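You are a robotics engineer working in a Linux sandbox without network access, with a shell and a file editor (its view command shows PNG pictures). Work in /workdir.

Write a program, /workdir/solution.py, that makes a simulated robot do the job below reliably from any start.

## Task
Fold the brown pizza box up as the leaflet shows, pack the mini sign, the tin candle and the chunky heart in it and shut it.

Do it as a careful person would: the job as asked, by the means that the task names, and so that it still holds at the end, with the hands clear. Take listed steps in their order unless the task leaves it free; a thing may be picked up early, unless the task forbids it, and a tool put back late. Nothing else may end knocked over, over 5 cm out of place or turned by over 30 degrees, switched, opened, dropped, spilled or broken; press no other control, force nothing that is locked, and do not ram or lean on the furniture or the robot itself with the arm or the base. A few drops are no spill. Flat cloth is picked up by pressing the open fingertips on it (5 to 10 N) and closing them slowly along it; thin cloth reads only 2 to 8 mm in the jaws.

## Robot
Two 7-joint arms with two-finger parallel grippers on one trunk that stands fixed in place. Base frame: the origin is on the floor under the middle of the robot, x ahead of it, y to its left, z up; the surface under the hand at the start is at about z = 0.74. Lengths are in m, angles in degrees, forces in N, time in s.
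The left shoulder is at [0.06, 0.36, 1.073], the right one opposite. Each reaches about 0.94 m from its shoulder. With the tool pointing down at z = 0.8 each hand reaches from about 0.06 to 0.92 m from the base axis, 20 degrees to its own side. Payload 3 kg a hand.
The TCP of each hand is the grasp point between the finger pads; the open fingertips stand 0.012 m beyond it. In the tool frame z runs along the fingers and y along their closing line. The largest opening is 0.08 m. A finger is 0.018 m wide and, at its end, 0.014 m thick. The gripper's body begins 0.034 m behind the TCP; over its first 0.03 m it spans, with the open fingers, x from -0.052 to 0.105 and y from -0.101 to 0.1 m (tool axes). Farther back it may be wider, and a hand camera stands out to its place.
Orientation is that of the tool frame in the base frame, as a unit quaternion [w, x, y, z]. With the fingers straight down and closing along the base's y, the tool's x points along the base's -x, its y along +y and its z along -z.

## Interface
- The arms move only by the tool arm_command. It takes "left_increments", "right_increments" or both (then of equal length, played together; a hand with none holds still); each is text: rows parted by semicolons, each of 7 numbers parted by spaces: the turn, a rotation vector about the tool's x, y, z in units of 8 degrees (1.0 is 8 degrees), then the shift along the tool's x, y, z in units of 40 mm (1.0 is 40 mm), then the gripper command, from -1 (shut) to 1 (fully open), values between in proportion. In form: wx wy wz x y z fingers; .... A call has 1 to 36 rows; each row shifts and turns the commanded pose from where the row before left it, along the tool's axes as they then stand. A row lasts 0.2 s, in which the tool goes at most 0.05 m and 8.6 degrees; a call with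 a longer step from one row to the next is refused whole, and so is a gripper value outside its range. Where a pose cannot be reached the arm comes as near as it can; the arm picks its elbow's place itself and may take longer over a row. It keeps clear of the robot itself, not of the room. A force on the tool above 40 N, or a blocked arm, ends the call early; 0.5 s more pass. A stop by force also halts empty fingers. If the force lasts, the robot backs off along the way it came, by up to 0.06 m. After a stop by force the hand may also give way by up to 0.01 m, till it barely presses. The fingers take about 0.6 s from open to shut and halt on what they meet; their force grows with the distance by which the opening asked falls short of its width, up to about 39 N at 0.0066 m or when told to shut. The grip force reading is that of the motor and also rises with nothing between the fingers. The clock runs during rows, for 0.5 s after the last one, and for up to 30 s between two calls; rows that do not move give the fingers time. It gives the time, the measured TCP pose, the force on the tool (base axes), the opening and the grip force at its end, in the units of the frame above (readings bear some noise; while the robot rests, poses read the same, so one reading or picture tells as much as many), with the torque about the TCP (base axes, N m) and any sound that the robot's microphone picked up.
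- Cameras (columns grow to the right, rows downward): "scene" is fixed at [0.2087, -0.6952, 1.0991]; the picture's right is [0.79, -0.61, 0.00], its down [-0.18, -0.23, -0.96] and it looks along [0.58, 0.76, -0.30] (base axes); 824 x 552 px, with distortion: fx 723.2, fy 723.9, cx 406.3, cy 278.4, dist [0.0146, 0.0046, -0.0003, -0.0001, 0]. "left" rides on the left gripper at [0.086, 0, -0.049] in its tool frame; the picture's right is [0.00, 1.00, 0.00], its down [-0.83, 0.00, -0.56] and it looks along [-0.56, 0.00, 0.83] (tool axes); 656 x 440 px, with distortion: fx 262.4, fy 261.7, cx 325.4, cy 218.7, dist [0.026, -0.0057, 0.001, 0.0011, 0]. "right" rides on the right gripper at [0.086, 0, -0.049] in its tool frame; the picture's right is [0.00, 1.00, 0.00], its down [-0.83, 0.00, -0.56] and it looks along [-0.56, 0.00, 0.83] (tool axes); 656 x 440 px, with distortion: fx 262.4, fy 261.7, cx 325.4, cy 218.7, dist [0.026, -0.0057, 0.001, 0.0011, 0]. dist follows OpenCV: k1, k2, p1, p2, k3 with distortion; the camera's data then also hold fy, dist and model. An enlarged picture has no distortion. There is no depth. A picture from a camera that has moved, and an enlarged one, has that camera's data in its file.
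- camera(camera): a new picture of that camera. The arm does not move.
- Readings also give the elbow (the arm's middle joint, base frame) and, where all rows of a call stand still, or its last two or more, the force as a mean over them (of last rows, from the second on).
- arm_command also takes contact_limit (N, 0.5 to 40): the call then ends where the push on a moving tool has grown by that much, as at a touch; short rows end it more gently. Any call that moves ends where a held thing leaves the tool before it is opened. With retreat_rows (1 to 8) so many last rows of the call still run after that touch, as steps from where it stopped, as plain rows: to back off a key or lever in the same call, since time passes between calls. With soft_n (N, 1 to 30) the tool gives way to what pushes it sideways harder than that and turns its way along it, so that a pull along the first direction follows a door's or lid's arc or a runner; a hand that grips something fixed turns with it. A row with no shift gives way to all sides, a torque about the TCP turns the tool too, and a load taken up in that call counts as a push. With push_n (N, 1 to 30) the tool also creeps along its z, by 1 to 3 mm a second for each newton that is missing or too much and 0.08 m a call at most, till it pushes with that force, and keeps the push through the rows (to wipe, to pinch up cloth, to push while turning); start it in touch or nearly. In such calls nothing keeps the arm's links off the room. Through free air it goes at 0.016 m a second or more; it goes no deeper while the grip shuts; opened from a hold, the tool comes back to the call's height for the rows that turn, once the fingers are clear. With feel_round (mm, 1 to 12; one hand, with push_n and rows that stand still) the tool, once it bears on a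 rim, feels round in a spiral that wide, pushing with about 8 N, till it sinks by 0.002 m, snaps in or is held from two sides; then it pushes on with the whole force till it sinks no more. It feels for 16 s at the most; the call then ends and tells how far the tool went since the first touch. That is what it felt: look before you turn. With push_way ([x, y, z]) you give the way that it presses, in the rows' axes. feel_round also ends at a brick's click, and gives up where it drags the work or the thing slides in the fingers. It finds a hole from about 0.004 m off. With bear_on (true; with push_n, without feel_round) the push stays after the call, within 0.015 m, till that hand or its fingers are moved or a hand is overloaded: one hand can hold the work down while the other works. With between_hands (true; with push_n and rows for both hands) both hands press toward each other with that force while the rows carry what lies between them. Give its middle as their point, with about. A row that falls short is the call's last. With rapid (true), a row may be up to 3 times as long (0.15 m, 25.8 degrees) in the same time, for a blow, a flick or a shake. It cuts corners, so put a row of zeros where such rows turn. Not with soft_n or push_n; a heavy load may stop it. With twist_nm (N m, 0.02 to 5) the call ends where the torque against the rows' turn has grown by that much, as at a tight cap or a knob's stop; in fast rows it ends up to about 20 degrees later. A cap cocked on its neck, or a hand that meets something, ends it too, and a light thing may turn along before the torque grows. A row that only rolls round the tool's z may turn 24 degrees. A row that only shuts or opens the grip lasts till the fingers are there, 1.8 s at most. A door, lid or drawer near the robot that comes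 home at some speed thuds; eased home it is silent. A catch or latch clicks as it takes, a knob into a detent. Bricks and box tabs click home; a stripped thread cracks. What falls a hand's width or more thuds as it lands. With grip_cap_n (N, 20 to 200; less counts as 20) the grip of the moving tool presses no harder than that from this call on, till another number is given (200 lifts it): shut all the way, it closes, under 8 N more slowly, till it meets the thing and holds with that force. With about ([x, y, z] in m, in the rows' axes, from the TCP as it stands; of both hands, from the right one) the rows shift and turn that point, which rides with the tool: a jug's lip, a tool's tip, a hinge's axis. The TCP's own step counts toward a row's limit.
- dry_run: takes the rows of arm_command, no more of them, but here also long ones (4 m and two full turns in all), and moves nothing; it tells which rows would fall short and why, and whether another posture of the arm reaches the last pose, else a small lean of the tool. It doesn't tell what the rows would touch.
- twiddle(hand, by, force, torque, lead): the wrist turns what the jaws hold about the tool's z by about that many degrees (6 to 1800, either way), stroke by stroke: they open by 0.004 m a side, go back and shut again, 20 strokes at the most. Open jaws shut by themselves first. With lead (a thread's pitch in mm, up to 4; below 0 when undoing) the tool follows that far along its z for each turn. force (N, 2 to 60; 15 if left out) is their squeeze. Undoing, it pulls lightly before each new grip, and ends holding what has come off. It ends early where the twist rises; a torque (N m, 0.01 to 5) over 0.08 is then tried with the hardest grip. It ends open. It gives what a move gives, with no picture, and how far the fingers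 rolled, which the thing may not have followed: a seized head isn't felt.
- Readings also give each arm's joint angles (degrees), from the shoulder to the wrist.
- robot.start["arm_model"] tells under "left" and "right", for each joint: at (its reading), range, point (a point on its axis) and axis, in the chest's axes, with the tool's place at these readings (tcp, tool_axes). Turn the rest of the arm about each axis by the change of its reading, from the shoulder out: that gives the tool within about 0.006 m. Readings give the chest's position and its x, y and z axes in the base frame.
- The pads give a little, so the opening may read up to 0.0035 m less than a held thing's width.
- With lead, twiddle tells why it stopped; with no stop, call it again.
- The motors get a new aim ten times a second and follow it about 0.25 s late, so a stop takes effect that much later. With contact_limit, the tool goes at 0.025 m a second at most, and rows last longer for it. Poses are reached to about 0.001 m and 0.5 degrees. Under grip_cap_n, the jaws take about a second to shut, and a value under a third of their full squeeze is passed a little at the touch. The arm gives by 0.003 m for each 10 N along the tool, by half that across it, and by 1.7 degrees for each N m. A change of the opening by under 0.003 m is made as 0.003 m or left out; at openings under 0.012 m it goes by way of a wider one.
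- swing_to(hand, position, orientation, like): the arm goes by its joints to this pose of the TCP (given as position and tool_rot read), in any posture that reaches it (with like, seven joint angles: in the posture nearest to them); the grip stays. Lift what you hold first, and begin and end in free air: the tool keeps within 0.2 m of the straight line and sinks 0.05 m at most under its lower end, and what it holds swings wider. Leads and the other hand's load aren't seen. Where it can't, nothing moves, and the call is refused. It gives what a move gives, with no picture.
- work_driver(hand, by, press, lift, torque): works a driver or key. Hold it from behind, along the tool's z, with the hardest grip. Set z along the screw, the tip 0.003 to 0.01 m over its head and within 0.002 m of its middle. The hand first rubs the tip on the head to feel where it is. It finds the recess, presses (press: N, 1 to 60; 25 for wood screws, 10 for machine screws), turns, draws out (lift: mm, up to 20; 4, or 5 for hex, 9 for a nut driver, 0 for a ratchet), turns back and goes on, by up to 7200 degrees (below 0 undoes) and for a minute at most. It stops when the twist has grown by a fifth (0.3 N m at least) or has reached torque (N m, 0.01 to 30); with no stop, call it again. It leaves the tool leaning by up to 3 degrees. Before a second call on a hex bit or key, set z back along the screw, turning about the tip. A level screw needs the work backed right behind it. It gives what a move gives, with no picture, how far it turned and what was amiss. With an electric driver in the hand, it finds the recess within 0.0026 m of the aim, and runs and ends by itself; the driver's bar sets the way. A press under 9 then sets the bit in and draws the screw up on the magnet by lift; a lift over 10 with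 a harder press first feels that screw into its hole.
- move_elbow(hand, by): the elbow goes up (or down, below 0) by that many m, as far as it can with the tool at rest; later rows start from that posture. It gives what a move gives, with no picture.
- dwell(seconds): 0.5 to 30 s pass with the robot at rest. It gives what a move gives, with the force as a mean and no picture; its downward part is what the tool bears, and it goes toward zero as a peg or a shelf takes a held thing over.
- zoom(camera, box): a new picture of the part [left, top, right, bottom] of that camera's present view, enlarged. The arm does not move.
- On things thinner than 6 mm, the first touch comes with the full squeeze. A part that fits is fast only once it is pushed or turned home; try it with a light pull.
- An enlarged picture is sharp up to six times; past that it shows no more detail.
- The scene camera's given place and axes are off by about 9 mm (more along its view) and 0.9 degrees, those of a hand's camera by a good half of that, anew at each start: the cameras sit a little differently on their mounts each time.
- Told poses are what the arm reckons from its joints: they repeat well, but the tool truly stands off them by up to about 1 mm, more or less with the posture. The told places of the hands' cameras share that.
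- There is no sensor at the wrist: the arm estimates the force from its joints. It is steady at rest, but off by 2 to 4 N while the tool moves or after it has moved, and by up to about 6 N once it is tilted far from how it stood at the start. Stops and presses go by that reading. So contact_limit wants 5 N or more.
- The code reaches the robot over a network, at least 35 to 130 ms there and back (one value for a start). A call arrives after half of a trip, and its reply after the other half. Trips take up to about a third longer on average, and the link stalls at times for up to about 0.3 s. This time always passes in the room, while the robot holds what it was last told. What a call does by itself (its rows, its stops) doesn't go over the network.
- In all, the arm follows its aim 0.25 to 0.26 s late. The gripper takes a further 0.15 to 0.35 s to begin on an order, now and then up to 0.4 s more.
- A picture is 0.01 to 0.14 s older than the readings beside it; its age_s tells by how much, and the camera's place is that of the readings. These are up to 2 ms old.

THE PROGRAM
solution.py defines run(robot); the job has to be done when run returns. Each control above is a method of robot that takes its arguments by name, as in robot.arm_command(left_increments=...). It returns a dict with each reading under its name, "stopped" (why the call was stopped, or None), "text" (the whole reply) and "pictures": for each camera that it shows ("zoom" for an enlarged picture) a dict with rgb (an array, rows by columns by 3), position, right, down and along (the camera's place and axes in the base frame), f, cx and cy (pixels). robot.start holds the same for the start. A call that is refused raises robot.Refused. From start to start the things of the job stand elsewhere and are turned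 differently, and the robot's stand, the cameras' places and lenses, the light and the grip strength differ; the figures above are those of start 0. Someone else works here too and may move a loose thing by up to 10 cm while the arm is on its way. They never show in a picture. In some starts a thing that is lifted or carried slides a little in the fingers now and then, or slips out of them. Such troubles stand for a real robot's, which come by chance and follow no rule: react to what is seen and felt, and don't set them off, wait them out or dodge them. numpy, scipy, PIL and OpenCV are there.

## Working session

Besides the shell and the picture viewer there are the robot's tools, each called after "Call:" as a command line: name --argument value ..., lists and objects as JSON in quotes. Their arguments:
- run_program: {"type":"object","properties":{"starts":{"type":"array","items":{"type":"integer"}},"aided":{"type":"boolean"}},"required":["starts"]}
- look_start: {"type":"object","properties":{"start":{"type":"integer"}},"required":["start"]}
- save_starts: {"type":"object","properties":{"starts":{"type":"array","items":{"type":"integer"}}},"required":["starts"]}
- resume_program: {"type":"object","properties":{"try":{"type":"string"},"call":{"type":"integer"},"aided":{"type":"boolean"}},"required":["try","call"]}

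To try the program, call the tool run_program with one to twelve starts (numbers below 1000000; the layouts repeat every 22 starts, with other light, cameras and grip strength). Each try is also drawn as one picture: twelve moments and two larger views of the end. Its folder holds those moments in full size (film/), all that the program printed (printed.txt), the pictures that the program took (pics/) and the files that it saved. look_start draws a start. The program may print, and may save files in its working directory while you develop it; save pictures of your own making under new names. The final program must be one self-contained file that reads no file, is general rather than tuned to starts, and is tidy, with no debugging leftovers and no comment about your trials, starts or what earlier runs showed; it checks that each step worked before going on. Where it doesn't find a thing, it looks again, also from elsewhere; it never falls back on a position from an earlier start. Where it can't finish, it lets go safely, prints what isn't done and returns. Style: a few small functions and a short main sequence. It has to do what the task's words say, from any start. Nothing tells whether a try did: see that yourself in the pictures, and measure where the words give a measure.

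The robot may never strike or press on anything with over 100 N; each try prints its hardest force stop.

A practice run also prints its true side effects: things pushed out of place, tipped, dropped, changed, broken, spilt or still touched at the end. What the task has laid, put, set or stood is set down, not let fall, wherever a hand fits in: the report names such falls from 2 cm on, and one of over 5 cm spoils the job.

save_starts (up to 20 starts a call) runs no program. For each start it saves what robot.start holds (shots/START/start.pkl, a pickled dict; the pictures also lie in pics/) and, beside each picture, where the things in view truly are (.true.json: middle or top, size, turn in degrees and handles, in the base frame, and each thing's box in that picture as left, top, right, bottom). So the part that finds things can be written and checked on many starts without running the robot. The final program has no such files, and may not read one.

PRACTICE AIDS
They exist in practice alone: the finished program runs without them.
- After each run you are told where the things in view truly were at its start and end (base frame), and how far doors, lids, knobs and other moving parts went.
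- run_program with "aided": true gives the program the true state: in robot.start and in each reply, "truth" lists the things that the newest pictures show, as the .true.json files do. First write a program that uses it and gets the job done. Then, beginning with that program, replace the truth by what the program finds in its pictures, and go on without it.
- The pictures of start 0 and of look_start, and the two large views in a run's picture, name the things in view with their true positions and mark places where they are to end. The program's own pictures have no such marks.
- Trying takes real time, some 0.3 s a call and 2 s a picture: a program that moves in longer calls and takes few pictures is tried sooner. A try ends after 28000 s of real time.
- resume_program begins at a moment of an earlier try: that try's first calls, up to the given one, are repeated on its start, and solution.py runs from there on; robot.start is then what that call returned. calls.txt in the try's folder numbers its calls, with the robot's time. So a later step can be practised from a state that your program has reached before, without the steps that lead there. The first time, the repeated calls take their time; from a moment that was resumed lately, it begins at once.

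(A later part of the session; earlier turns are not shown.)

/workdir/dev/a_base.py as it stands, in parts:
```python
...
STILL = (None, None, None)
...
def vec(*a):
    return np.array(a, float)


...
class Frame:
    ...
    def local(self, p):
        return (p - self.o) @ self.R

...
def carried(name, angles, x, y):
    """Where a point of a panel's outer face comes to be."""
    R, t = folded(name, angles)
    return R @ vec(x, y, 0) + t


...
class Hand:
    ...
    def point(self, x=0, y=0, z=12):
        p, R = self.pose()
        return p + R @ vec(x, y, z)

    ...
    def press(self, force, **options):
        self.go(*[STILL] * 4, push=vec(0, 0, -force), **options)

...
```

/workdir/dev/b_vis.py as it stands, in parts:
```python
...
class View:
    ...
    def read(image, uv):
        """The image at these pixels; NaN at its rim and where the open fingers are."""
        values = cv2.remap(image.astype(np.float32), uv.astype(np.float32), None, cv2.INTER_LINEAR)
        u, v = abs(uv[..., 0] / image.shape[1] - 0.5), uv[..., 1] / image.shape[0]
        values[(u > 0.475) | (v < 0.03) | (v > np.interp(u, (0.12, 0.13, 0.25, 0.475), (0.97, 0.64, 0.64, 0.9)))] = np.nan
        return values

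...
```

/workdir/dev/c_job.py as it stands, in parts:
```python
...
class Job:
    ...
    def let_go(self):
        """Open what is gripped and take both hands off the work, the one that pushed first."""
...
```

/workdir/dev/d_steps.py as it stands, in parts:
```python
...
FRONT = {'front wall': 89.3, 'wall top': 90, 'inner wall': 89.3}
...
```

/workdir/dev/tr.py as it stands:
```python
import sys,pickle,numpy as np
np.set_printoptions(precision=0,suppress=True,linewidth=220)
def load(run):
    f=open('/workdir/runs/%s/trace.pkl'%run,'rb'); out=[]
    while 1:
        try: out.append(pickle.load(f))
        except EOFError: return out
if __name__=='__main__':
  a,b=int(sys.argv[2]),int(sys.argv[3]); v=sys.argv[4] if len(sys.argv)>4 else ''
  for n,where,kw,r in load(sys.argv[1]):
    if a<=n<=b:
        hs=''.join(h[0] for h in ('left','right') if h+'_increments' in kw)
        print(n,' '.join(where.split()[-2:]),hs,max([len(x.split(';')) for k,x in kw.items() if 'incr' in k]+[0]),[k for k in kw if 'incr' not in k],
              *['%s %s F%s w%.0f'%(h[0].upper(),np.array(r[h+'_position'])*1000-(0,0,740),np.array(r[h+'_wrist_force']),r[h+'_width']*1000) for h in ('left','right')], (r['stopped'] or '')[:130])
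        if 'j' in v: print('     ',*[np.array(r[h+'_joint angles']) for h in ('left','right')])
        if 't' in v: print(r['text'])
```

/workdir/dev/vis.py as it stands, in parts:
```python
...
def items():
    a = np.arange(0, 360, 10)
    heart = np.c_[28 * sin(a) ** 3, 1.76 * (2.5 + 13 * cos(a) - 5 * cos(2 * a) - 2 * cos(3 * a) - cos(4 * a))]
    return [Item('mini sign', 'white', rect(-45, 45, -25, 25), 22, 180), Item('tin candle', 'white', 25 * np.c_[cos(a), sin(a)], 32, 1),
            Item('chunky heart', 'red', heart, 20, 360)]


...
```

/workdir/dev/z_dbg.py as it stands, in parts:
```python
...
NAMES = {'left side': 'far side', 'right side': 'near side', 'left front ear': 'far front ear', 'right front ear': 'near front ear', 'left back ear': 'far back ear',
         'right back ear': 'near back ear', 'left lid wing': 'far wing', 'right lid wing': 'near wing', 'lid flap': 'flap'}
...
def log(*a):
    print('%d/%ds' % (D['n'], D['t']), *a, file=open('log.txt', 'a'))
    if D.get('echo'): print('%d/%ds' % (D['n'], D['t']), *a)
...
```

```bash
cd /workdir; for s in 6 14; do echo == $s; sed -n '/crease_front/,$p' runs/118_start$s/log.txt | cut -c1-170; done; python dev/tr.py 118_start14 110 136 | cut -c1-150
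```

```text
== 6
115/241s crease_front
123/263s    bite 13 level 1.5 [100.3  -6.7   0.9] [11.4  1.1  5.2]
128/274s    bite 13 level 1.2 [99.8 -7.3  1.1] [12.7  3.3  6.9]
133/286s    bite 13 level 1.4 [99.6 -7.   1.1] [12.8  1.7  7.5]
141/303s  look [544.  106.8   1. ] err [ 0.7  0.4 -0.6] wt=19(24) FW=8(4) iw=0(1)
141/303s roll_front
151/340s    stopped in row 13 (left hand): the held thing left the tool;
169/375s  look [544.2  98.3   0.3] err [ 1.9  0.1 -1. ] FW=88(90) wt=91(70) iw=89(108)
169/375s roll_front
190/433s   STOP stopped in row 1 (left hand): the force on the tool passed its limit at 40 N (the readings are from after the stop); the commanded pose is now the mea 
196/442s  look [542.8  91.9  -0.2] err [ 1.1  0.5 -0.6] FW=52(51) wt=52(52) iw=87(64)
196/442s roll_front
223/512s  look [543.7  84.6  -0.8] err [ 1.9  0.2 -0.9] FW=88(90) wt=91(70) iw=89(107)
223/512s roll_front
244/572s    heard: click, click
250/582s  look [543.4  78.3  -1.2] err [ 1.6  0.4 -0.5] FW=85(89) wt=101(89) iw=89(90)
250/582s fold_back_ears
266/620s  look [538.4  79.   -2.4] err [-0.3  0.9 -0.4] fbe=91() nbe=90()
266/620s fold_far_wing
274/642s    bite 15 level 1.0 [  38.7 -273.     0.9] [14.   1.1  4.1]
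275/644s    arc 8 [  74.7 -265.6   24.6] [13.4 -1.6  0.3]
279/651s    bite 15 level 1.0 [  36.8 -271.9    0.8] [14.5  2.3  3.3]
280/659s    arc 36 [  52.9 -263.    41.2] [2.5 2.4 2.7]
289/673s  look [544.   79.8  -3.9] err [ 0.4  0.2 -0.3] fw=50(52)
289/673s slide_tray
303/701s  look [547.  109.9  -0.1] err [ 0.3  0.5 -0.5] 
303/701s fold_near_wing
312/732s    arc 36 [ -56.6 -263.5   43. ] [-6.1  2.1  1.9]
321/746s  look [542.3 110.7   0.2] err [ 0.   0.6 -0.5] nw=44(50)
321/746s fold_flap
330/770s    bite 15 level 0.3 [40.  25.   0.2] [13.6 -3.4  9.1]
331/773s    arc 8 [  25.6 -355.9   19.3] [  1.3 -12.9   1.5]
335/779s   STOP stopped in row 3 (right hand): the force on the tool passed its limit at 40 N (the readings are from after the stop); the commanded pose is now the me 
342/789s  look [542.3 111.8   0.4] err [ 0.5  0.4 -0.4] flap=7(7)
342/789s fold_flap
350/811s    bite 15 level 0.6 [39.2 25.7  0.5] [13.2 -2.7  8.4]
351/813s    arc 8 [  26.  -352.9   19.6] [  0.3 -11.1   2.8]
355/819s   STOP stopped in row 3 (right hand): the force on the tool passed its limit at 40 N (the readings are from after the stop); the commanded pose is now the me 
361/827s  look [541.5 112.5   0.6] err [ 0.1  0.1 -0.3] flap=14(14)
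361/827s fold_flap
369/849s   STOP stopped in row 3 (right hand): the force on the tool passed its limit at 40 N (the readings are from after the stop); the commanded pose is now the me 
375/856s  look [541.5 112.9   0.6] err [ 0.1  0.2 -0.3] flap=14(14)
375/856s fold_flap
383/878s   STOP stopped in row 3 (right hand): the force on the tool passed its limit at 40 N (the readings are from after the stop); the commanded pose is now the me 
390/888s  look [541.5 113.    0.5] err [ 0.1  0.3 -0.4] flap=14(14)
== 14
83/187s crease_front
91/210s    bite 13 level 1.1 [102.   -6.8   0.6] [12.3  2.4  7.1]
96/220s    bite 13 level 1.1 [101.4  -6.7   0.6] [12.3  2.1  7.8]
101/230s    bite 13 level 1.0 [101.4  -6.8   0.5] [12.8  1.7  4.3]
109/248s  look [648.4  99.3   1.5] err [-0.8 -1.3  0.4] wt=11(25) FW=13(4) iw=-5(2)
109/248s roll_front
135/314s  look [649.6  89.4   1.8] err [-1.  -1.7  0.4] FW=50(51) wt=60(37) iw=40(71)
135/314s roll_front
146/352s    stopped in row 1 (left hand): the held thing left the tool; 
163/386s  look [651.4  78.3   2.1] err [-1.3 -1.4  0.5] FW=50(51) wt=61(38) iw=40(71)
163/386s roll_front
190/453s  look [656.1  69.2   2.7] err [-0.6 -1.5  0.4] FW=50(51) wt=61(40) iw=40(71)
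190/453s roll_front
217/521s  look [657.6  59.2   3. ] err [-1.4 -1.7  0.4] FW=50(51) wt=56(40) iw=46(71)
110 fold:1268 stand_back:670 lr 6 [] L [659. 430. 272.] F[ 1. -0.  0.] w80 R [ 661. -370.  271.] F[ 1. -1.  1.] w80 
111 enter:253 _g:1411 r 15 [] L [660. 430. 272.] F[0. 1. 1.] w80 R [649.  30.  17.] F[ 1. -0.  2.] w80 
112 shift:236 _g:1411 r 18 ['contact_limit'] L [660. 430. 272.] F[ 0. -1.  1.] w80 R [650.  30.  15.] F[2. 0. 3.] w80 stopped in row 12 (right hand): 
113 hold:894 _g:1411 r 4 ['bear_on', 'push_n', 'push_way'] L [659. 430. 273.] F[ 0. -0.  1.] w80 R [650.  30.  15.] F[-3. -4. 28.] w80 
114 enter:253 _g:1411 l 18 [] L [643. 313.  19.] F[ 1.  2. -1.] w0 R [650.  30.  15.] F[-4. -4. 29.] w80 
115 roll_front:1048 _g:1411 l 24 [] L [644. 250.  61.] F[-1.  4.  1.] w44 R [650.  30.  15.] F[-2. -2. 28.] w80 
116 roll_front:1050 _g:1411 l 19 [] L [646. 189.  66.] F[ 1.  3. -0.] w41 R [650.  30.  15.] F[-2. -3. 28.] w80 
117 roll_front:1052 _g:1411 l 23 [] L [647. 179.  61.] F[1. 3. 5.] w39 R [650.  30.  15.] F[-1. -2. 27.] w80 
118 roll_front:1053 _g:1411 l 15 ['contact_limit'] L [646. 184.  35.] F[2. 4. 5.] w29 R [650.  30.  15.] F[-1. -3. 27.] w80 
119 leave:257 _g:1411 r 4 [] L [647. 183.  34.] F[ 1. -1.  2.] w29 R [648.  28.  76.] F[ 1. -1. -0.] w80 
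120 shift:236 _g:1411 r 4 [] L [646. 184.  33.] F[0. 2. 3.] w27 R [ 648. -121.  121.] F[ 2. -1.  1.] w80 
121 lock_front:1065 _g:1411 l 8 [] L [647. 180.  28.] F[0. 1. 4.] w27 R [ 648. -122.  121.] F[ 1. -1.  1.] w80 
122 jaws:239 _g:1411 l 5 [] L [647. 179.  27.] F[0. 2. 2.] w9 R [ 648. -122.  121.] F[ 1. -1.  1.] w80 
123 lock_front:1069 _g:1411 l 11 [] L [646. 180.  28.] F[ 1. -0. -0.] w9 R [ 648. -122.  121.] F[ 1. -1.  0.] w80 
124 jaws:239 _g:1411 l 5 [] L [646. 180.  28.] F[ 0. -0.  0.] w15 R [ 648. -122.  121.] F[ 1. -1. -0.] w80 
125 lock_front:1075 _g:1411 l 2 [] L [647. 181.  24.] F[-1.  0.  5.] w15 R [ 648. -122.  121.] F[ 1. -1. -0.] w80 
126 shift:236 _g:1411 l 16 ['contact_limit'] L [646. 180.  20.] F[2. 0. 2.] w15 R [ 648. -122.  121.] F[ 1. -1. -0.] w80 stopped in row 9 (left hand):
127 jaws:239 _g:1411 l 5 [] L [646. 180.  20.] F[ 2. -0.  1.] w9 R [ 648. -122.  121.] F[ 1. -1.  0.] w80 
128 press:242 _g:1411 l 4 ['push_n', 'push_way'] L [647. 180.  20.] F[-6.  4. 26.] w9 R [ 647. -122.  121.] F[ 1. -1. -0.] w80 
129 lock_front:1079 _g:1411 l 7 ['push_n', 'push_way'] L [648. 178.  19.] F[-7.  2. 25.] w14 R [ 647. -122.  121.] F[ 1. -1. -0.] w80 
130 jaws:239 _g:1411 l 5 [] L [648. 179.  21.] F[-0.  1.  5.] w80 R [ 648. -122.  121.] F[ 1. -1.  1.] w80 
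131 leave:257 _g:1411 l 6 [] L [646. 181. 116.] F[ 2. -0.  1.] w80 R [ 648. -122.  121.] F[ 1. -2.  1.] w80 
132 leave:257 _g:1411 r 2 [] L [646. 180. 116.] F[ 2. -0.  0.] w80 R [ 648. -122.  130.] F[ 1. -1.  1.] w80 
133 _fresh:1394 views:604 lr 16 [] L [655. 250. 242.] F[ 0. -0.  1.] w80 R [ 666. -201.  242.] F[ 1. -2.  1.] w80 
136 fold:1268 stand_back:670 lr 6 [] L [659. 431. 271.] F[ 1. -1.  1.] w80 R [ 659. -371.  272.] F[ 1. -1. -1.] w80 
```

```bash
cd /workdir; cat > /tmp/lock.py <<'E'
def go(job):
    left, right, box = job.left, job.right, job.box
    def pk(t):
        T = {t['name']: t for t in job.robot.camera(camera='scene').get('truth') or []}
        A = {NAMES.get(n[16:], n[16:]): t['now'] for n, t in T.items() if 'now' in t}
        log(t, 'grip %.0f w %.1f' % (left.read('finger_force'), left.width), 'tip', box.local(left.point()), left.read('wrist_force'), [A.get(k) for k in FRONT],
            carried('inner wall', A, 0, 195.5) + (0, -1.5, 0))
    pk('start')
    left.press(10)
    pk('pressed')
    for w in np.arange(12, 7, -0.5):
        left.go((None, None, w), *[STILL] * 4, push=vec(0, 0, -10))
        pk('w %.1f' % w)
        if left.clicks >= 2: break
    left.go((None, None, 13), *[STILL] * 6, push=vec(0, 0, -25))
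    pk('opened')
    job.let_go()
    pk('end')
E
sh dev/build res 118_start14 109 < /tmp/lock.py
```

```text
(no output)
```

Call:
resume_program --try "118_start14" --call 126 --aided true

```text
start 14: the program ran to its end; ended at 329 s after 32 calls; force stops 0; side effects: none; picture: runs/119_start14/film.png
truly, at the start (base frame, m): brown pizza box middle [0.695, 0.056, 0.741], turned 176.0 degrees; mini sign middle [0.638, -0.411, 0.751], turned 47.0 degrees; brown pizza box inside top [0.695, 0.055, 0.743], turned 176.0 degrees; tin candle middle [0.736, -0.363, 0.756], turned -15.0 degrees; chunky heart middle [0.904, 0.314, 0.75], turned 3.0 degrees; brown pizza box right front ear middle [0.593, 0.181, 0.741], turned to -0.0 degrees (shut 90.0, open 0.0); brown pizza box right side middle [0.585, 0.064, 0.741], turned to 0.0 degrees (shut 90.0, open 0.0); brown pizza box wall top middle [0.705, 0.199, 0.741], turned to -0.0 degrees (shut 90.0, open 0.0); brown pizza box front wall middle [0.703, 0.172, 0.741], turned to -0.0 degrees (shut 90.0, open 0.0); brown pizza box inner wall middle [0.707, 0.226, 0.741], turned to 0.0 degrees (shut 90.0, open 0.0); brown pizza box lid flap middle [0.671, -0.275, 0.741], turned to 0.0 degrees (shut 90.0, open 0.0); brown pizza box right lid wing middle [0.578, -0.165, 0.741], turned to 0.0 degrees (shut 90.0, open 0.0); brown pizza box lid middle [0.679, -0.169, 0.741], turned to 0.0 degrees (shut 90.0, open 0.0); brown pizza box right back ear middle [0.577, -0.051, 0.741], turned to 0.0 degrees (shut 90.0, open 0.0); brown pizza box left front ear middle [0.814, 0.166, 0.741], turned to -0.0 degrees (shut 90.0, open 0.0); brown pizza box left lid wing middle [0.779, -0.18, 0.741], turned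 to 0.0 degrees (shut 90.0, open 0.0)
truly, at the end (base frame, m): brown pizza box middle [0.651, 0.092, 0.742], turned -178.0 degrees; mini sign middle [0.638, -0.411, 0.751], turned 47.0 degrees; brown pizza box inside top [0.651, 0.09, 0.743], turned -178.0 degrees; tin candle middle [0.736, -0.363, 0.756], turned -15.0 degrees; chunky heart middle [0.904, 0.314, 0.75], turned 3.0 degrees; brown pizza box inner wall middle [0.648, 0.191, 0.794], turned to 70.7 degrees (shut 90.0, open 0.0); brown pizza box wall top middle [0.648, 0.214, 0.782], turned to 38.2 degrees (shut 90.0, open 0.0); brown pizza box front wall middle [0.648, 0.199, 0.76], turned to 51.1 degrees (shut 90.0, open 0.0); brown pizza box right front ear middle [0.59, 0.181, 0.767], turned to 84.6 degrees (shut 90.0, open 0.0); brown pizza box left front ear middle [0.708, 0.184, 0.767], turned to 84.6 degrees (shut 90.0, open 0.0); brown pizza box lid middle [0.657, -0.134, 0.741], turned to 0.0 degrees (shut 90.0, open 0.0); brown pizza box right side middle [0.563, 0.089, 0.766], turned to 86.6 degrees (shut 90.0, open 0.0); brown pizza box left side middle [0.739, 0.094, 0.766], turned to 86.7 degrees (shut 90.0, open 0.0); brown pizza box right lid wing middle [0.557, -0.14, 0.742], turned to 0.2 degrees (shut 90.0, open 0.0); brown pizza box back wall middle [0.654, -0.024, 0.741], turned to -0.0 degrees (shut 90.0, open 0.0); brown pizza box left lid wing middle [0.758, -0.135, 0.742], turned to 0.2 degrees (shut 90.0, open 0.0)
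truly, parts that move: brown pizza box right front ear turns from 90 (shut) to 0 (open) degrees: -0 at the start, -75.1 to 98.6 on the way, 84.6 at the end; brown pizza box right side turns from 90 (shut) to 0 (open) degrees: 0 at the start, -0.1 to 160 on the way, 86.6 at the end; brown pizza box wall top turns from 90 (shut) to 0 (open) degrees: -0 at the start, -0 to 68.7 on the way, 38.2 at the end; brown pizza box front wall turns from 90 (shut) to 0 (open) degrees: -0 at the start, -0 to 91.5 on the way, 51.1 at the end; brown pizza box inner wall turns from 90 (shut) to 0 (open) degrees: 0 at the start, 0 to 120 on the way, 70.7 at the end; brown pizza box lid flap turns from 90 (shut) to 0 (open) degrees: 0 at the start, 0 to 0.1 on the way, 0.1 at the end; brown pizza box right lid wing turns from 90 (shut) to 0 (open) degrees: 0 at the start, 0 to 0.2 on the way, 0.2 at the end; brown pizza box lid turns from 90 (shut) to 0 (open) degrees: 0 at the start, -0.3 to 0.1 on the way, 0 at the end
110/0s start grip 2 w 14.7 tip [ 0.1 80.6  8.5] [2.1 0.  1.5] [90.1, 53.0, 118.9] [ 0.  76.2  5.3]
112/300s pressed grip 3 w 14.7 tip [ 0.6 80.5  8.3] [-1.1  1.6  9.5] [90.1, 53.6, 118.4] [ 0.  76.3  5.2]
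113/301s    stopped in row 2 (left hand): the held thing left the tool; 
115/302s w 12.0 grip 1 w 12.2 tip [ 1.2 80.3  8. ] [-0.7  2.3  8.7] [90.3, 56.9, 118.5] [ 0.  78.9  4.5]
117/304s w 11.5 grip 2 w 11.7 tip [ 1.4 80.4  7.8] [-0.7  0.3  9. ] [90.3, 58.6, 117.5] [ 0.  79.4  4.3]
119/306s w 11.0 grip 2 w 11.4 tip [ 1.4 80.1  7.7] [-1.3 -0.2 10.2] [90.3, 59.1, 117.4] [ 0.  79.7  4.2]
120/308s    stopped in row 5 (left hand): the held thing left the tool; 
122/309s w 10.5 grip 27 w 9.0 tip [ 1.3 80.4  7.7] [-0.7  1.3  4.9] [90.5, 60.1, 119.3] [ 0.  82.2  3.9]
124/311s w 10.0 grip 22 w 9.0 tip [ 1.4 79.9  7.6] [ 0.7 -0.5  8.8] [90.4, 62.5, 117.1] [ 0.  82.2  3.7]
126/312s w 9.5 grip 1 w 10.4 tip [ 1.4 79.6  7.5] [-1.3  0.3 11. ] [90.4, 63.9, 114.5] [ 0.  81.1  3.5]
128/314s w 9.0 grip 1 w 10.4 tip [ 1.4 79.5  7.5] [-0.2  0.   8.7] [90.4, 64.1, 114.3] [ 0.  81.1  3.5]
130/316s w 8.5 grip 4 w 9.3 tip [ 1.4 79.5  7.4] [-2.2  0.2 12. ] [90.2, 65.3, 114.5] [ 0.  82.2  3.4]
132/318s w 8.0 grip 6 w 9.1 tip [ 1.4 79.6  7.4] [-0.7 -0.3 10.8] [90.2, 65.4, 114.4] [ 0.  82.2  3.4]
134/319s w 7.5 grip 7 w 9.1 tip [ 1.4 79.6  7.4] [-0.8 -0.4 10.5] [90.2, 65.4, 114.4] [ 0.  82.2  3.4]
136/321s opened grip 2 w 13.9 tip [ 1.6 78.7  6.7] [-5.3  0.6 25. ] [90.5, 68.7, 106.9] [ 0.  78.5  3.2]
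141/329s end grip 0 w 79.4 tip [  0.1  80.4 105.1] [-0.4  0.7  0.1] [51.1, 38.2, 70.7] [ 0.  74.7 63.9]
```

```bash
cd /workdir; wc -l dev/*.py; cat dev/build; cat dev/a_base.py
```

```text
   284 dev/a_base.py
   280 dev/b_vis.py
     6 dev/c1.py
     7 dev/c2.py
    26 dev/c3.py
    14 dev/c4.py
    28 dev/c5.py
    19 dev/c6.py
    22 dev/c7.py
    17 dev/c8.py
   316 dev/c_job.py
   324 dev/d_steps.py
    22 dev/dbg.py
   112 dev/e_main.py
     6 dev/ed.py
     9 dev/el.py
    13 dev/g2.py
    31 dev/gaps.py
    80 dev/kin.py
    14 dev/layouts.py
   106 dev/lib0.py
    97 dev/lib1.py
   191 dev/lib2.py
    27 dev/mock.py
    18 dev/mont.py
    25 dev/o1.py
    20 dev/off.py
    22 dev/off2.py
    50 dev/opt.py
    10 dev/ortho.py
    19 dev/s2.py
     7 dev/s3.py
    31 dev/scan.py
   319 dev/steps.py
   319 dev/steps_080.py
    47 dev/sw.py
    20 dev/t1.py
    12 dev/t10.py
    26 dev/t2.py
    22 dev/t3.py
    22 dev/t4.py
    12 dev/t5.py
    21 dev/t6.py
    16 dev/t7.py
    21 dev/t8.py
    10 dev/t9.py
    19 dev/top.py
    16 dev/tr.py
   222 dev/vis.py
    66 dev/world.py
   126 dev/z_dbg.py
  3569 total
#!/bin/sh
# build            -> final solution;  build dbg -> with logging;  build res TRY CALL <<code -> resume helper
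cd /workdir/dev
cat a_base.py b_vis.py c_job.py d_steps.py e_main.py > ../solution.py
[ -n "$1" ] && cat z_dbg.py >> ../solution.py
if [ "$1" = res ]; then
python3 - "$2" "$3" >> ../solution.py <<'P'
import sys,base64
print("STATE = pickle.loads(__import__('base64').b64decode(%r))" % base64.b64encode(open('/workdir/runs/%s/state_%s.pkl'%(sys.argv[1],sys.argv[2]),'rb').read()))
print("def run(robot):\n    job = restore(robot, STATE); D['n'] = %s; D['echo'] = 1\n    try: go(job)\n    except (Unfinished, Stopped) as e: print('Not done', e)" % sys.argv[2])
P
cat >> ../solution.py
fi
[ "$1" = add ] && cat >> ../solution.py
python3 -c "exec(open('/workdir/solution.py').read())"
"""Fold the pizza box, pack the sign, the candle and the heart in it, and shut it.

Lengths are in mm and angles in degrees. The box's frame lies on the table under the middle of its
base, with x toward the far side wall and y toward the front wall.
"""
import re
from collections import defaultdict
from contextlib import suppress

import cv2
import numpy as np
from numpy.linalg import norm
from scipy.optimize import least_squares
from scipy.spatial import cKDTree
from scipy.spatial.transform import Rotation

TOP = 740.0
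STILL = (None, None, None)


class Stopped(Exception):
    """A move did not go as planned; the step may be tried again."""


class Unfinished(Exception):
    """The job cannot be carried on."""


# ------------------------------------------------------------------ geometry

def vec(*a):
    return np.array(a, float)


def sin(a):
    return np.sin(np.radians(a))


def cos(a):
    return np.cos(np.radians(a))


def turn(x, y, z):
    return Rotation.from_rotvec(np.radians([x, y, z])).as_matrix()


def attitude(heading, lean_x=0, lean_y=0):
    """The tool pointing down, its camera toward `heading`, its wrist leaning toward +x and +y."""
    return turn(-lean_y, lean_x, 0) @ turn(0, 0, heading) @ turn(180, 0, 0)


class Frame:
    """A level frame on the table."""

    def __init__(self, x, y, yaw):
        self.o, self.yaw, self.R = vec(x, y, TOP), yaw, turn(0, 0, yaw)

    def at(self, x, y, z=0):
        return self.o + self.R @ vec(x, y, z)

    def local(self, p):
        return (p - self.o) @ self.R

    def sub(self, x, y, yaw):
        return Frame(*self.at(x, y)[:2], self.yaw + yaw)

    def toward(self, other, share):
        return Frame(*(self.o + share * (other.o - self.o))[:2], self.yaw + share * (other.yaw - self.yaw))

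    def tool(self, x, y, z, heading, lean=(0, 0), width=80, point=(0, 0, 12)):
        """The hand's pose (position, attitude, opening) that puts `point` of the tool at x, y, z."""
        R = self.R @ attitude(heading, *lean)
        return self.at(x, y, z) - R @ vec(*point), R, width


ROOM = Frame(0, 0, 0)


def rect(x0, x1, y0, y1):
    return [(x0, y0), (x1, y0), (x1, y1), (x0, y1)]


def mirrored(*half):
    return [*half, *[(-x, y) for x, y in half[::-1]]]


def side_panels(name, s):
    def flip(*outline):
        return [(x * s, y) for x, y in outline]
    side = name + ' side'
    return {side: ('base', (86.6 * s, 0), (s, 0), flip(*rect(86.6, 134.6, -88.2, 88.2))),
            name + ' front ear': (side, (0, 88.2), (0, 1), flip((90, 88.2), (133, 88.2), (133, 127.5), (122.5, 147), (90, 147))),
            name + ' back ear': (side, (0, -88.2), (0, -1), flip((90, -88.2), (133, -88.2), (133, -123), (122.5, -143), (90, -143))),
            name + ' wing': ('lid', (82 * s, 0), (s, 0), flip((82, -305), (122.3, -290), (122.3, -192), (112.5, -173), (99, -157), (82, -145)))}


# The blank's panels: the parent, a point of the crease, the way outward from it, and the outline when flat.
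PANELS = {'base': (None, None, None, rect(-86.6, 86.6, -91.5, 91.5)),
          'front wall': ('base', (0, 91.5), (0, 1), rect(-85, 85, 91.5, 139.7)),
          'wall top': ('front wall', (0, 139.7), (0, 1), rect(-83.5, 83.5, 139.7, 146.4)),
          'inner wall': ('wall top', (0, 146.4), (0, 1), mirrored((83.5, 146.4), (81.5, 191.5), (65, 191.5), (63, 194.5), (33, 194.5), (31, 191.5))),
          'back wall': ('base', (0, -91.5), (0, -1), rect(-85, 85, -139.7, -91.5)),
          'lid': ('back wall', (0, -139.7), (0, -1), rect(-82, 82, -312.5, -139.7)),
          'flap': ('lid', (0, -312.5), (0, -1), mirrored((76, -312.5), (65.5, -351.7))),
          **side_panels('far', 1), **side_panels('near', -1)}


def folded(name, angles):
    """The turn and shift that take a panel from the flat blank to its place at these crease angles."""
    parent, point, out, _ = PANELS[name]
    if parent is None:
        return np.eye(3), np.zeros(3)
    R, o = turn(*(angles.get(name, 0) * vec(out[1], -out[0], 0))), vec(*point, 1.5)
    Rp, tp = folded(parent, angles)
    return Rp @ R, Rp @ (o - R @ o) + tp


def carried(name, angles, x, y):
    """Where a point of a panel's outer face comes to be."""
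    R, t = folded(name, angles)
    return R @ vec(x, y, 0) + t


class Box(Frame):
    """Where the box is, and how far its creases are bent."""

    def __init__(self, x, y, yaw, angles=()):
        super().__init__(x, y, yaw)
        self.angles = dict(angles)

    def moved(self, frame):
        return Box(*frame.o[:2], frame.yaw, self.angles)

    def bent(self, angles):
        return Box(*self.o[:2], self.yaw, {**self.angles, **angles})

    def panel(self, name, points):
        R, t = folded(name, self.angles)
        return (points @ R.T + t) @ self.R.T + self.o

    def outlines(self):
        return [self.panel(name, np.c_[outline, np.zeros(len(outline))]) for name, (*_, outline) in PANELS.items()]

    def faces(self):
        """Each panel's outline as it is seen from above: on its inner face when flat, on its outer face when upright."""
        for name, (*_, outline) in PANELS.items():
            yield name, np.c_[outline, np.full(len(outline), np.clip(4 * folded(name, self.angles)[0][2, 2], 0, 3))]


def along_outline(outline, step):
    """Points all round a polygon, and the side that each lies on."""
    sides = np.roll(outline, -1, 0) - outline
    counts = np.maximum(norm(sides, axis=1) // step, 1).astype(int)
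    points = [corner + side * (np.arange(n)[:, None] + 0.5) / n for corner, side, n in zip(outline, sides, counts)]
    return np.concatenate(points), np.repeat(sides, counts, 0)


# ------------------------------------------------------------------ moving

class Hand:
    """One arm. It keeps track of the commanded pose (p, R, w), which the rows are relative to."""

    def __init__(self, robot, name):
        self.robot, self.name, self.side = robot, name, 1 if name == 'left' else -1
        self.shoulder, self.mount = vec(60, 360 * self.side, 1073), np.zeros(7)
        self.reply, self.way_out, self.other, self.clicks = robot.start, np.zeros(3), None, 0
        self.w = self.width
        self.sync()

    def read(self, key):
        return np.array(self.reply[self.name + '_' + key])

    @property
    def width(self):
        return float(self.read('width')) * 1000

    def pose(self):
        return self.read('position') * 1000, Rotation.from_quat(self.read('tool_rot')[[1, 2, 3, 0]]).as_matrix()

    def point(self, x=0, y=0, z=12):
        p, R = self.pose()
        return p + R @ vec(x, y, z)

    def sync(self):
        (self.p, self.R), self.crept = self.pose(), False

    def angles(self, R):
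        """The heading, as the wrist's range has it, and the lean of an attitude."""
        up = -R[:, 2]
        lean = np.degrees(up[:2] / np.sinc(np.arccos(np.clip(up[2], -1, 1)) / np.pi))
        x = turn(lean[1], -lean[0], 0) @ R[:, 0]
        low = -70 * self.side
        return vec((np.degrees(np.arctan2(x[1], x[0])) - low) % 360 + low, *lean)

    def path(self, way, step=40, swing=7.5):
        """One pose for each row on the way through the given ones, in which None keeps a part as it is."""
        poses = [(self.p, self.R, self.w)]
        for goal in way:
            p, R, w = (old if new is None else new for old, new in zip(poses[-1], goal))
            p0, a0, a = poses[-1][0], self.angles(poses[-1][1]), self.angles(R)
            n = max(1, int(np.ceil(max(norm(p - p0) / step, norm(a - a0) / swing) - 1e-6)))
            poses += [(p0 + t * (p - p0), attitude(*(a0 + t * (a - a0))), w) for t in np.arange(1, n + 1) / n]
        return poses[1:]

    def rows(self, poses):
        rows = []
        for p, R, w in poses:
            spin = np.degrees(Rotation.from_matrix(self.R.T @ R).as_rotvec())
            rows.append(' '.join('%.5f' % v for v in (*spin / 8, *(p - self.p) @ self.R / 40, np.clip(w / 40 - 1, -1, 1))))
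            self.p, self.R, self.w = p, R, w
        return ';'.join(rows)

    def go(self, *way, step=40, swing=7.5, push=None, **options):
        if push is not None:
            options.update(push_n=float(norm(push)), push_way=list(push @ self.R / norm(push)))
        return play({self: self.path(way, step, swing)}, **options)

    def can(self, *way):
        """Whether the arm could go through these poses."""
        state = self.p, self.R, self.w
        rows = self.rows(self.path(way, 150, 30))
        self.p, self.R, self.w = state
        try:
            return self.name + ' hand would fall short' not in self.robot.dry_run(**{self.name + '_increments': rows})
        except self.robot.Refused:
            return False

    def take_posture(self, joints):
        """Keep the tool where it is, and bring the first six joints as near to these angles as that allows."""
        with suppress(self.robot.Refused):
            self.reply = self.other.reply = self.robot.swing_to(hand=self.name, position=list(self.read('position')), orientation=list(self.read('tool_rot')),
                                                                like=[*joints, self.read('joint angles')[6]])
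            self.sync()

    def shift(self, d, w=None, **options):
        return self.go((self.p + d, None, w), **options)

    def jaws(self, w):
        self.go((None, None, w), *[STILL] * 4)

    def press(self, force, **options):
        self.go(*[STILL] * 4, push=vec(0, 0, -force), **options)

    def touch(self, depth=9):
        """Sink slowly until the fingers meet something."""
        if not self.shift(vec(0, 0, -depth), step=0.5, contact_limit=6):
            raise Stopped('nothing was felt under the %s hand' % self.name)

    def enter(self, pose, height=70, aside=60):
        """Come to the pose from above and from the hand's own side."""
        p, R, w = pose
        z = max(p[2] + 15, TOP + height)
        self.go((vec(*self.p[:2], max(self.p[2], z)), None, None), (vec(p[0], p[1] + aside * self.side, z), R, w), (vec(*p[:2], z), R, w), pose)

    def leave(self, d, w=None):
        """Go clear of what the hand bears on."""
        self.go((self.p + d, None, w), STILL, step=25)
        self.sync()


def play(paths, **options):
    """Send hands along their paths, together. True if a touch that was asked for ended the move."""
    count, first = max(map(len, paths.values())), next(iter(paths))
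    for i in range(0, count, 36):
        rows = {hand.name + '_increments': hand.rows((path + path[-1:] * count)[i:min(i + 36, count)]) for hand, path in paths.items()}
        first.reply = first.other.reply = reply = first.robot.arm_command(**rows, **options)
        first.clicks += sum(line.count('click') for line in reply['text'].splitlines() if 'heard' in line)
        trouble = reply['stopped']
        for hand in paths:
            hand.crept = hand.crept or 'push_n' in options
            if not hand.crept and norm(hand.pose()[0] - hand.p) > 6 + norm(hand.read('wrist_force')):
                trouble = trouble or 'the %s hand fell short' % hand.name
        if trouble:
            for hand in (first, first.other):
                if hand in paths or not hand.crept:
                    hand.sync()
            # Card that only leaned on open fingers counts as held, too; that it has left them does no harm.
            if any('(%s hand): the held thing' % hand.name in trouble and hand.w > 0 for hand in (first, first.other)):
                row = i + int(re.search(r'row (\d+)', trouble)[1])
                return play({hand: hand.path(path[min(row, len(path)) - 1:]) for hand, path in paths.items()}, **options)
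            if reply['stopped'] and 'contact_limit' in options:
                return True
            raise Stopped(trouble)
    return False
```

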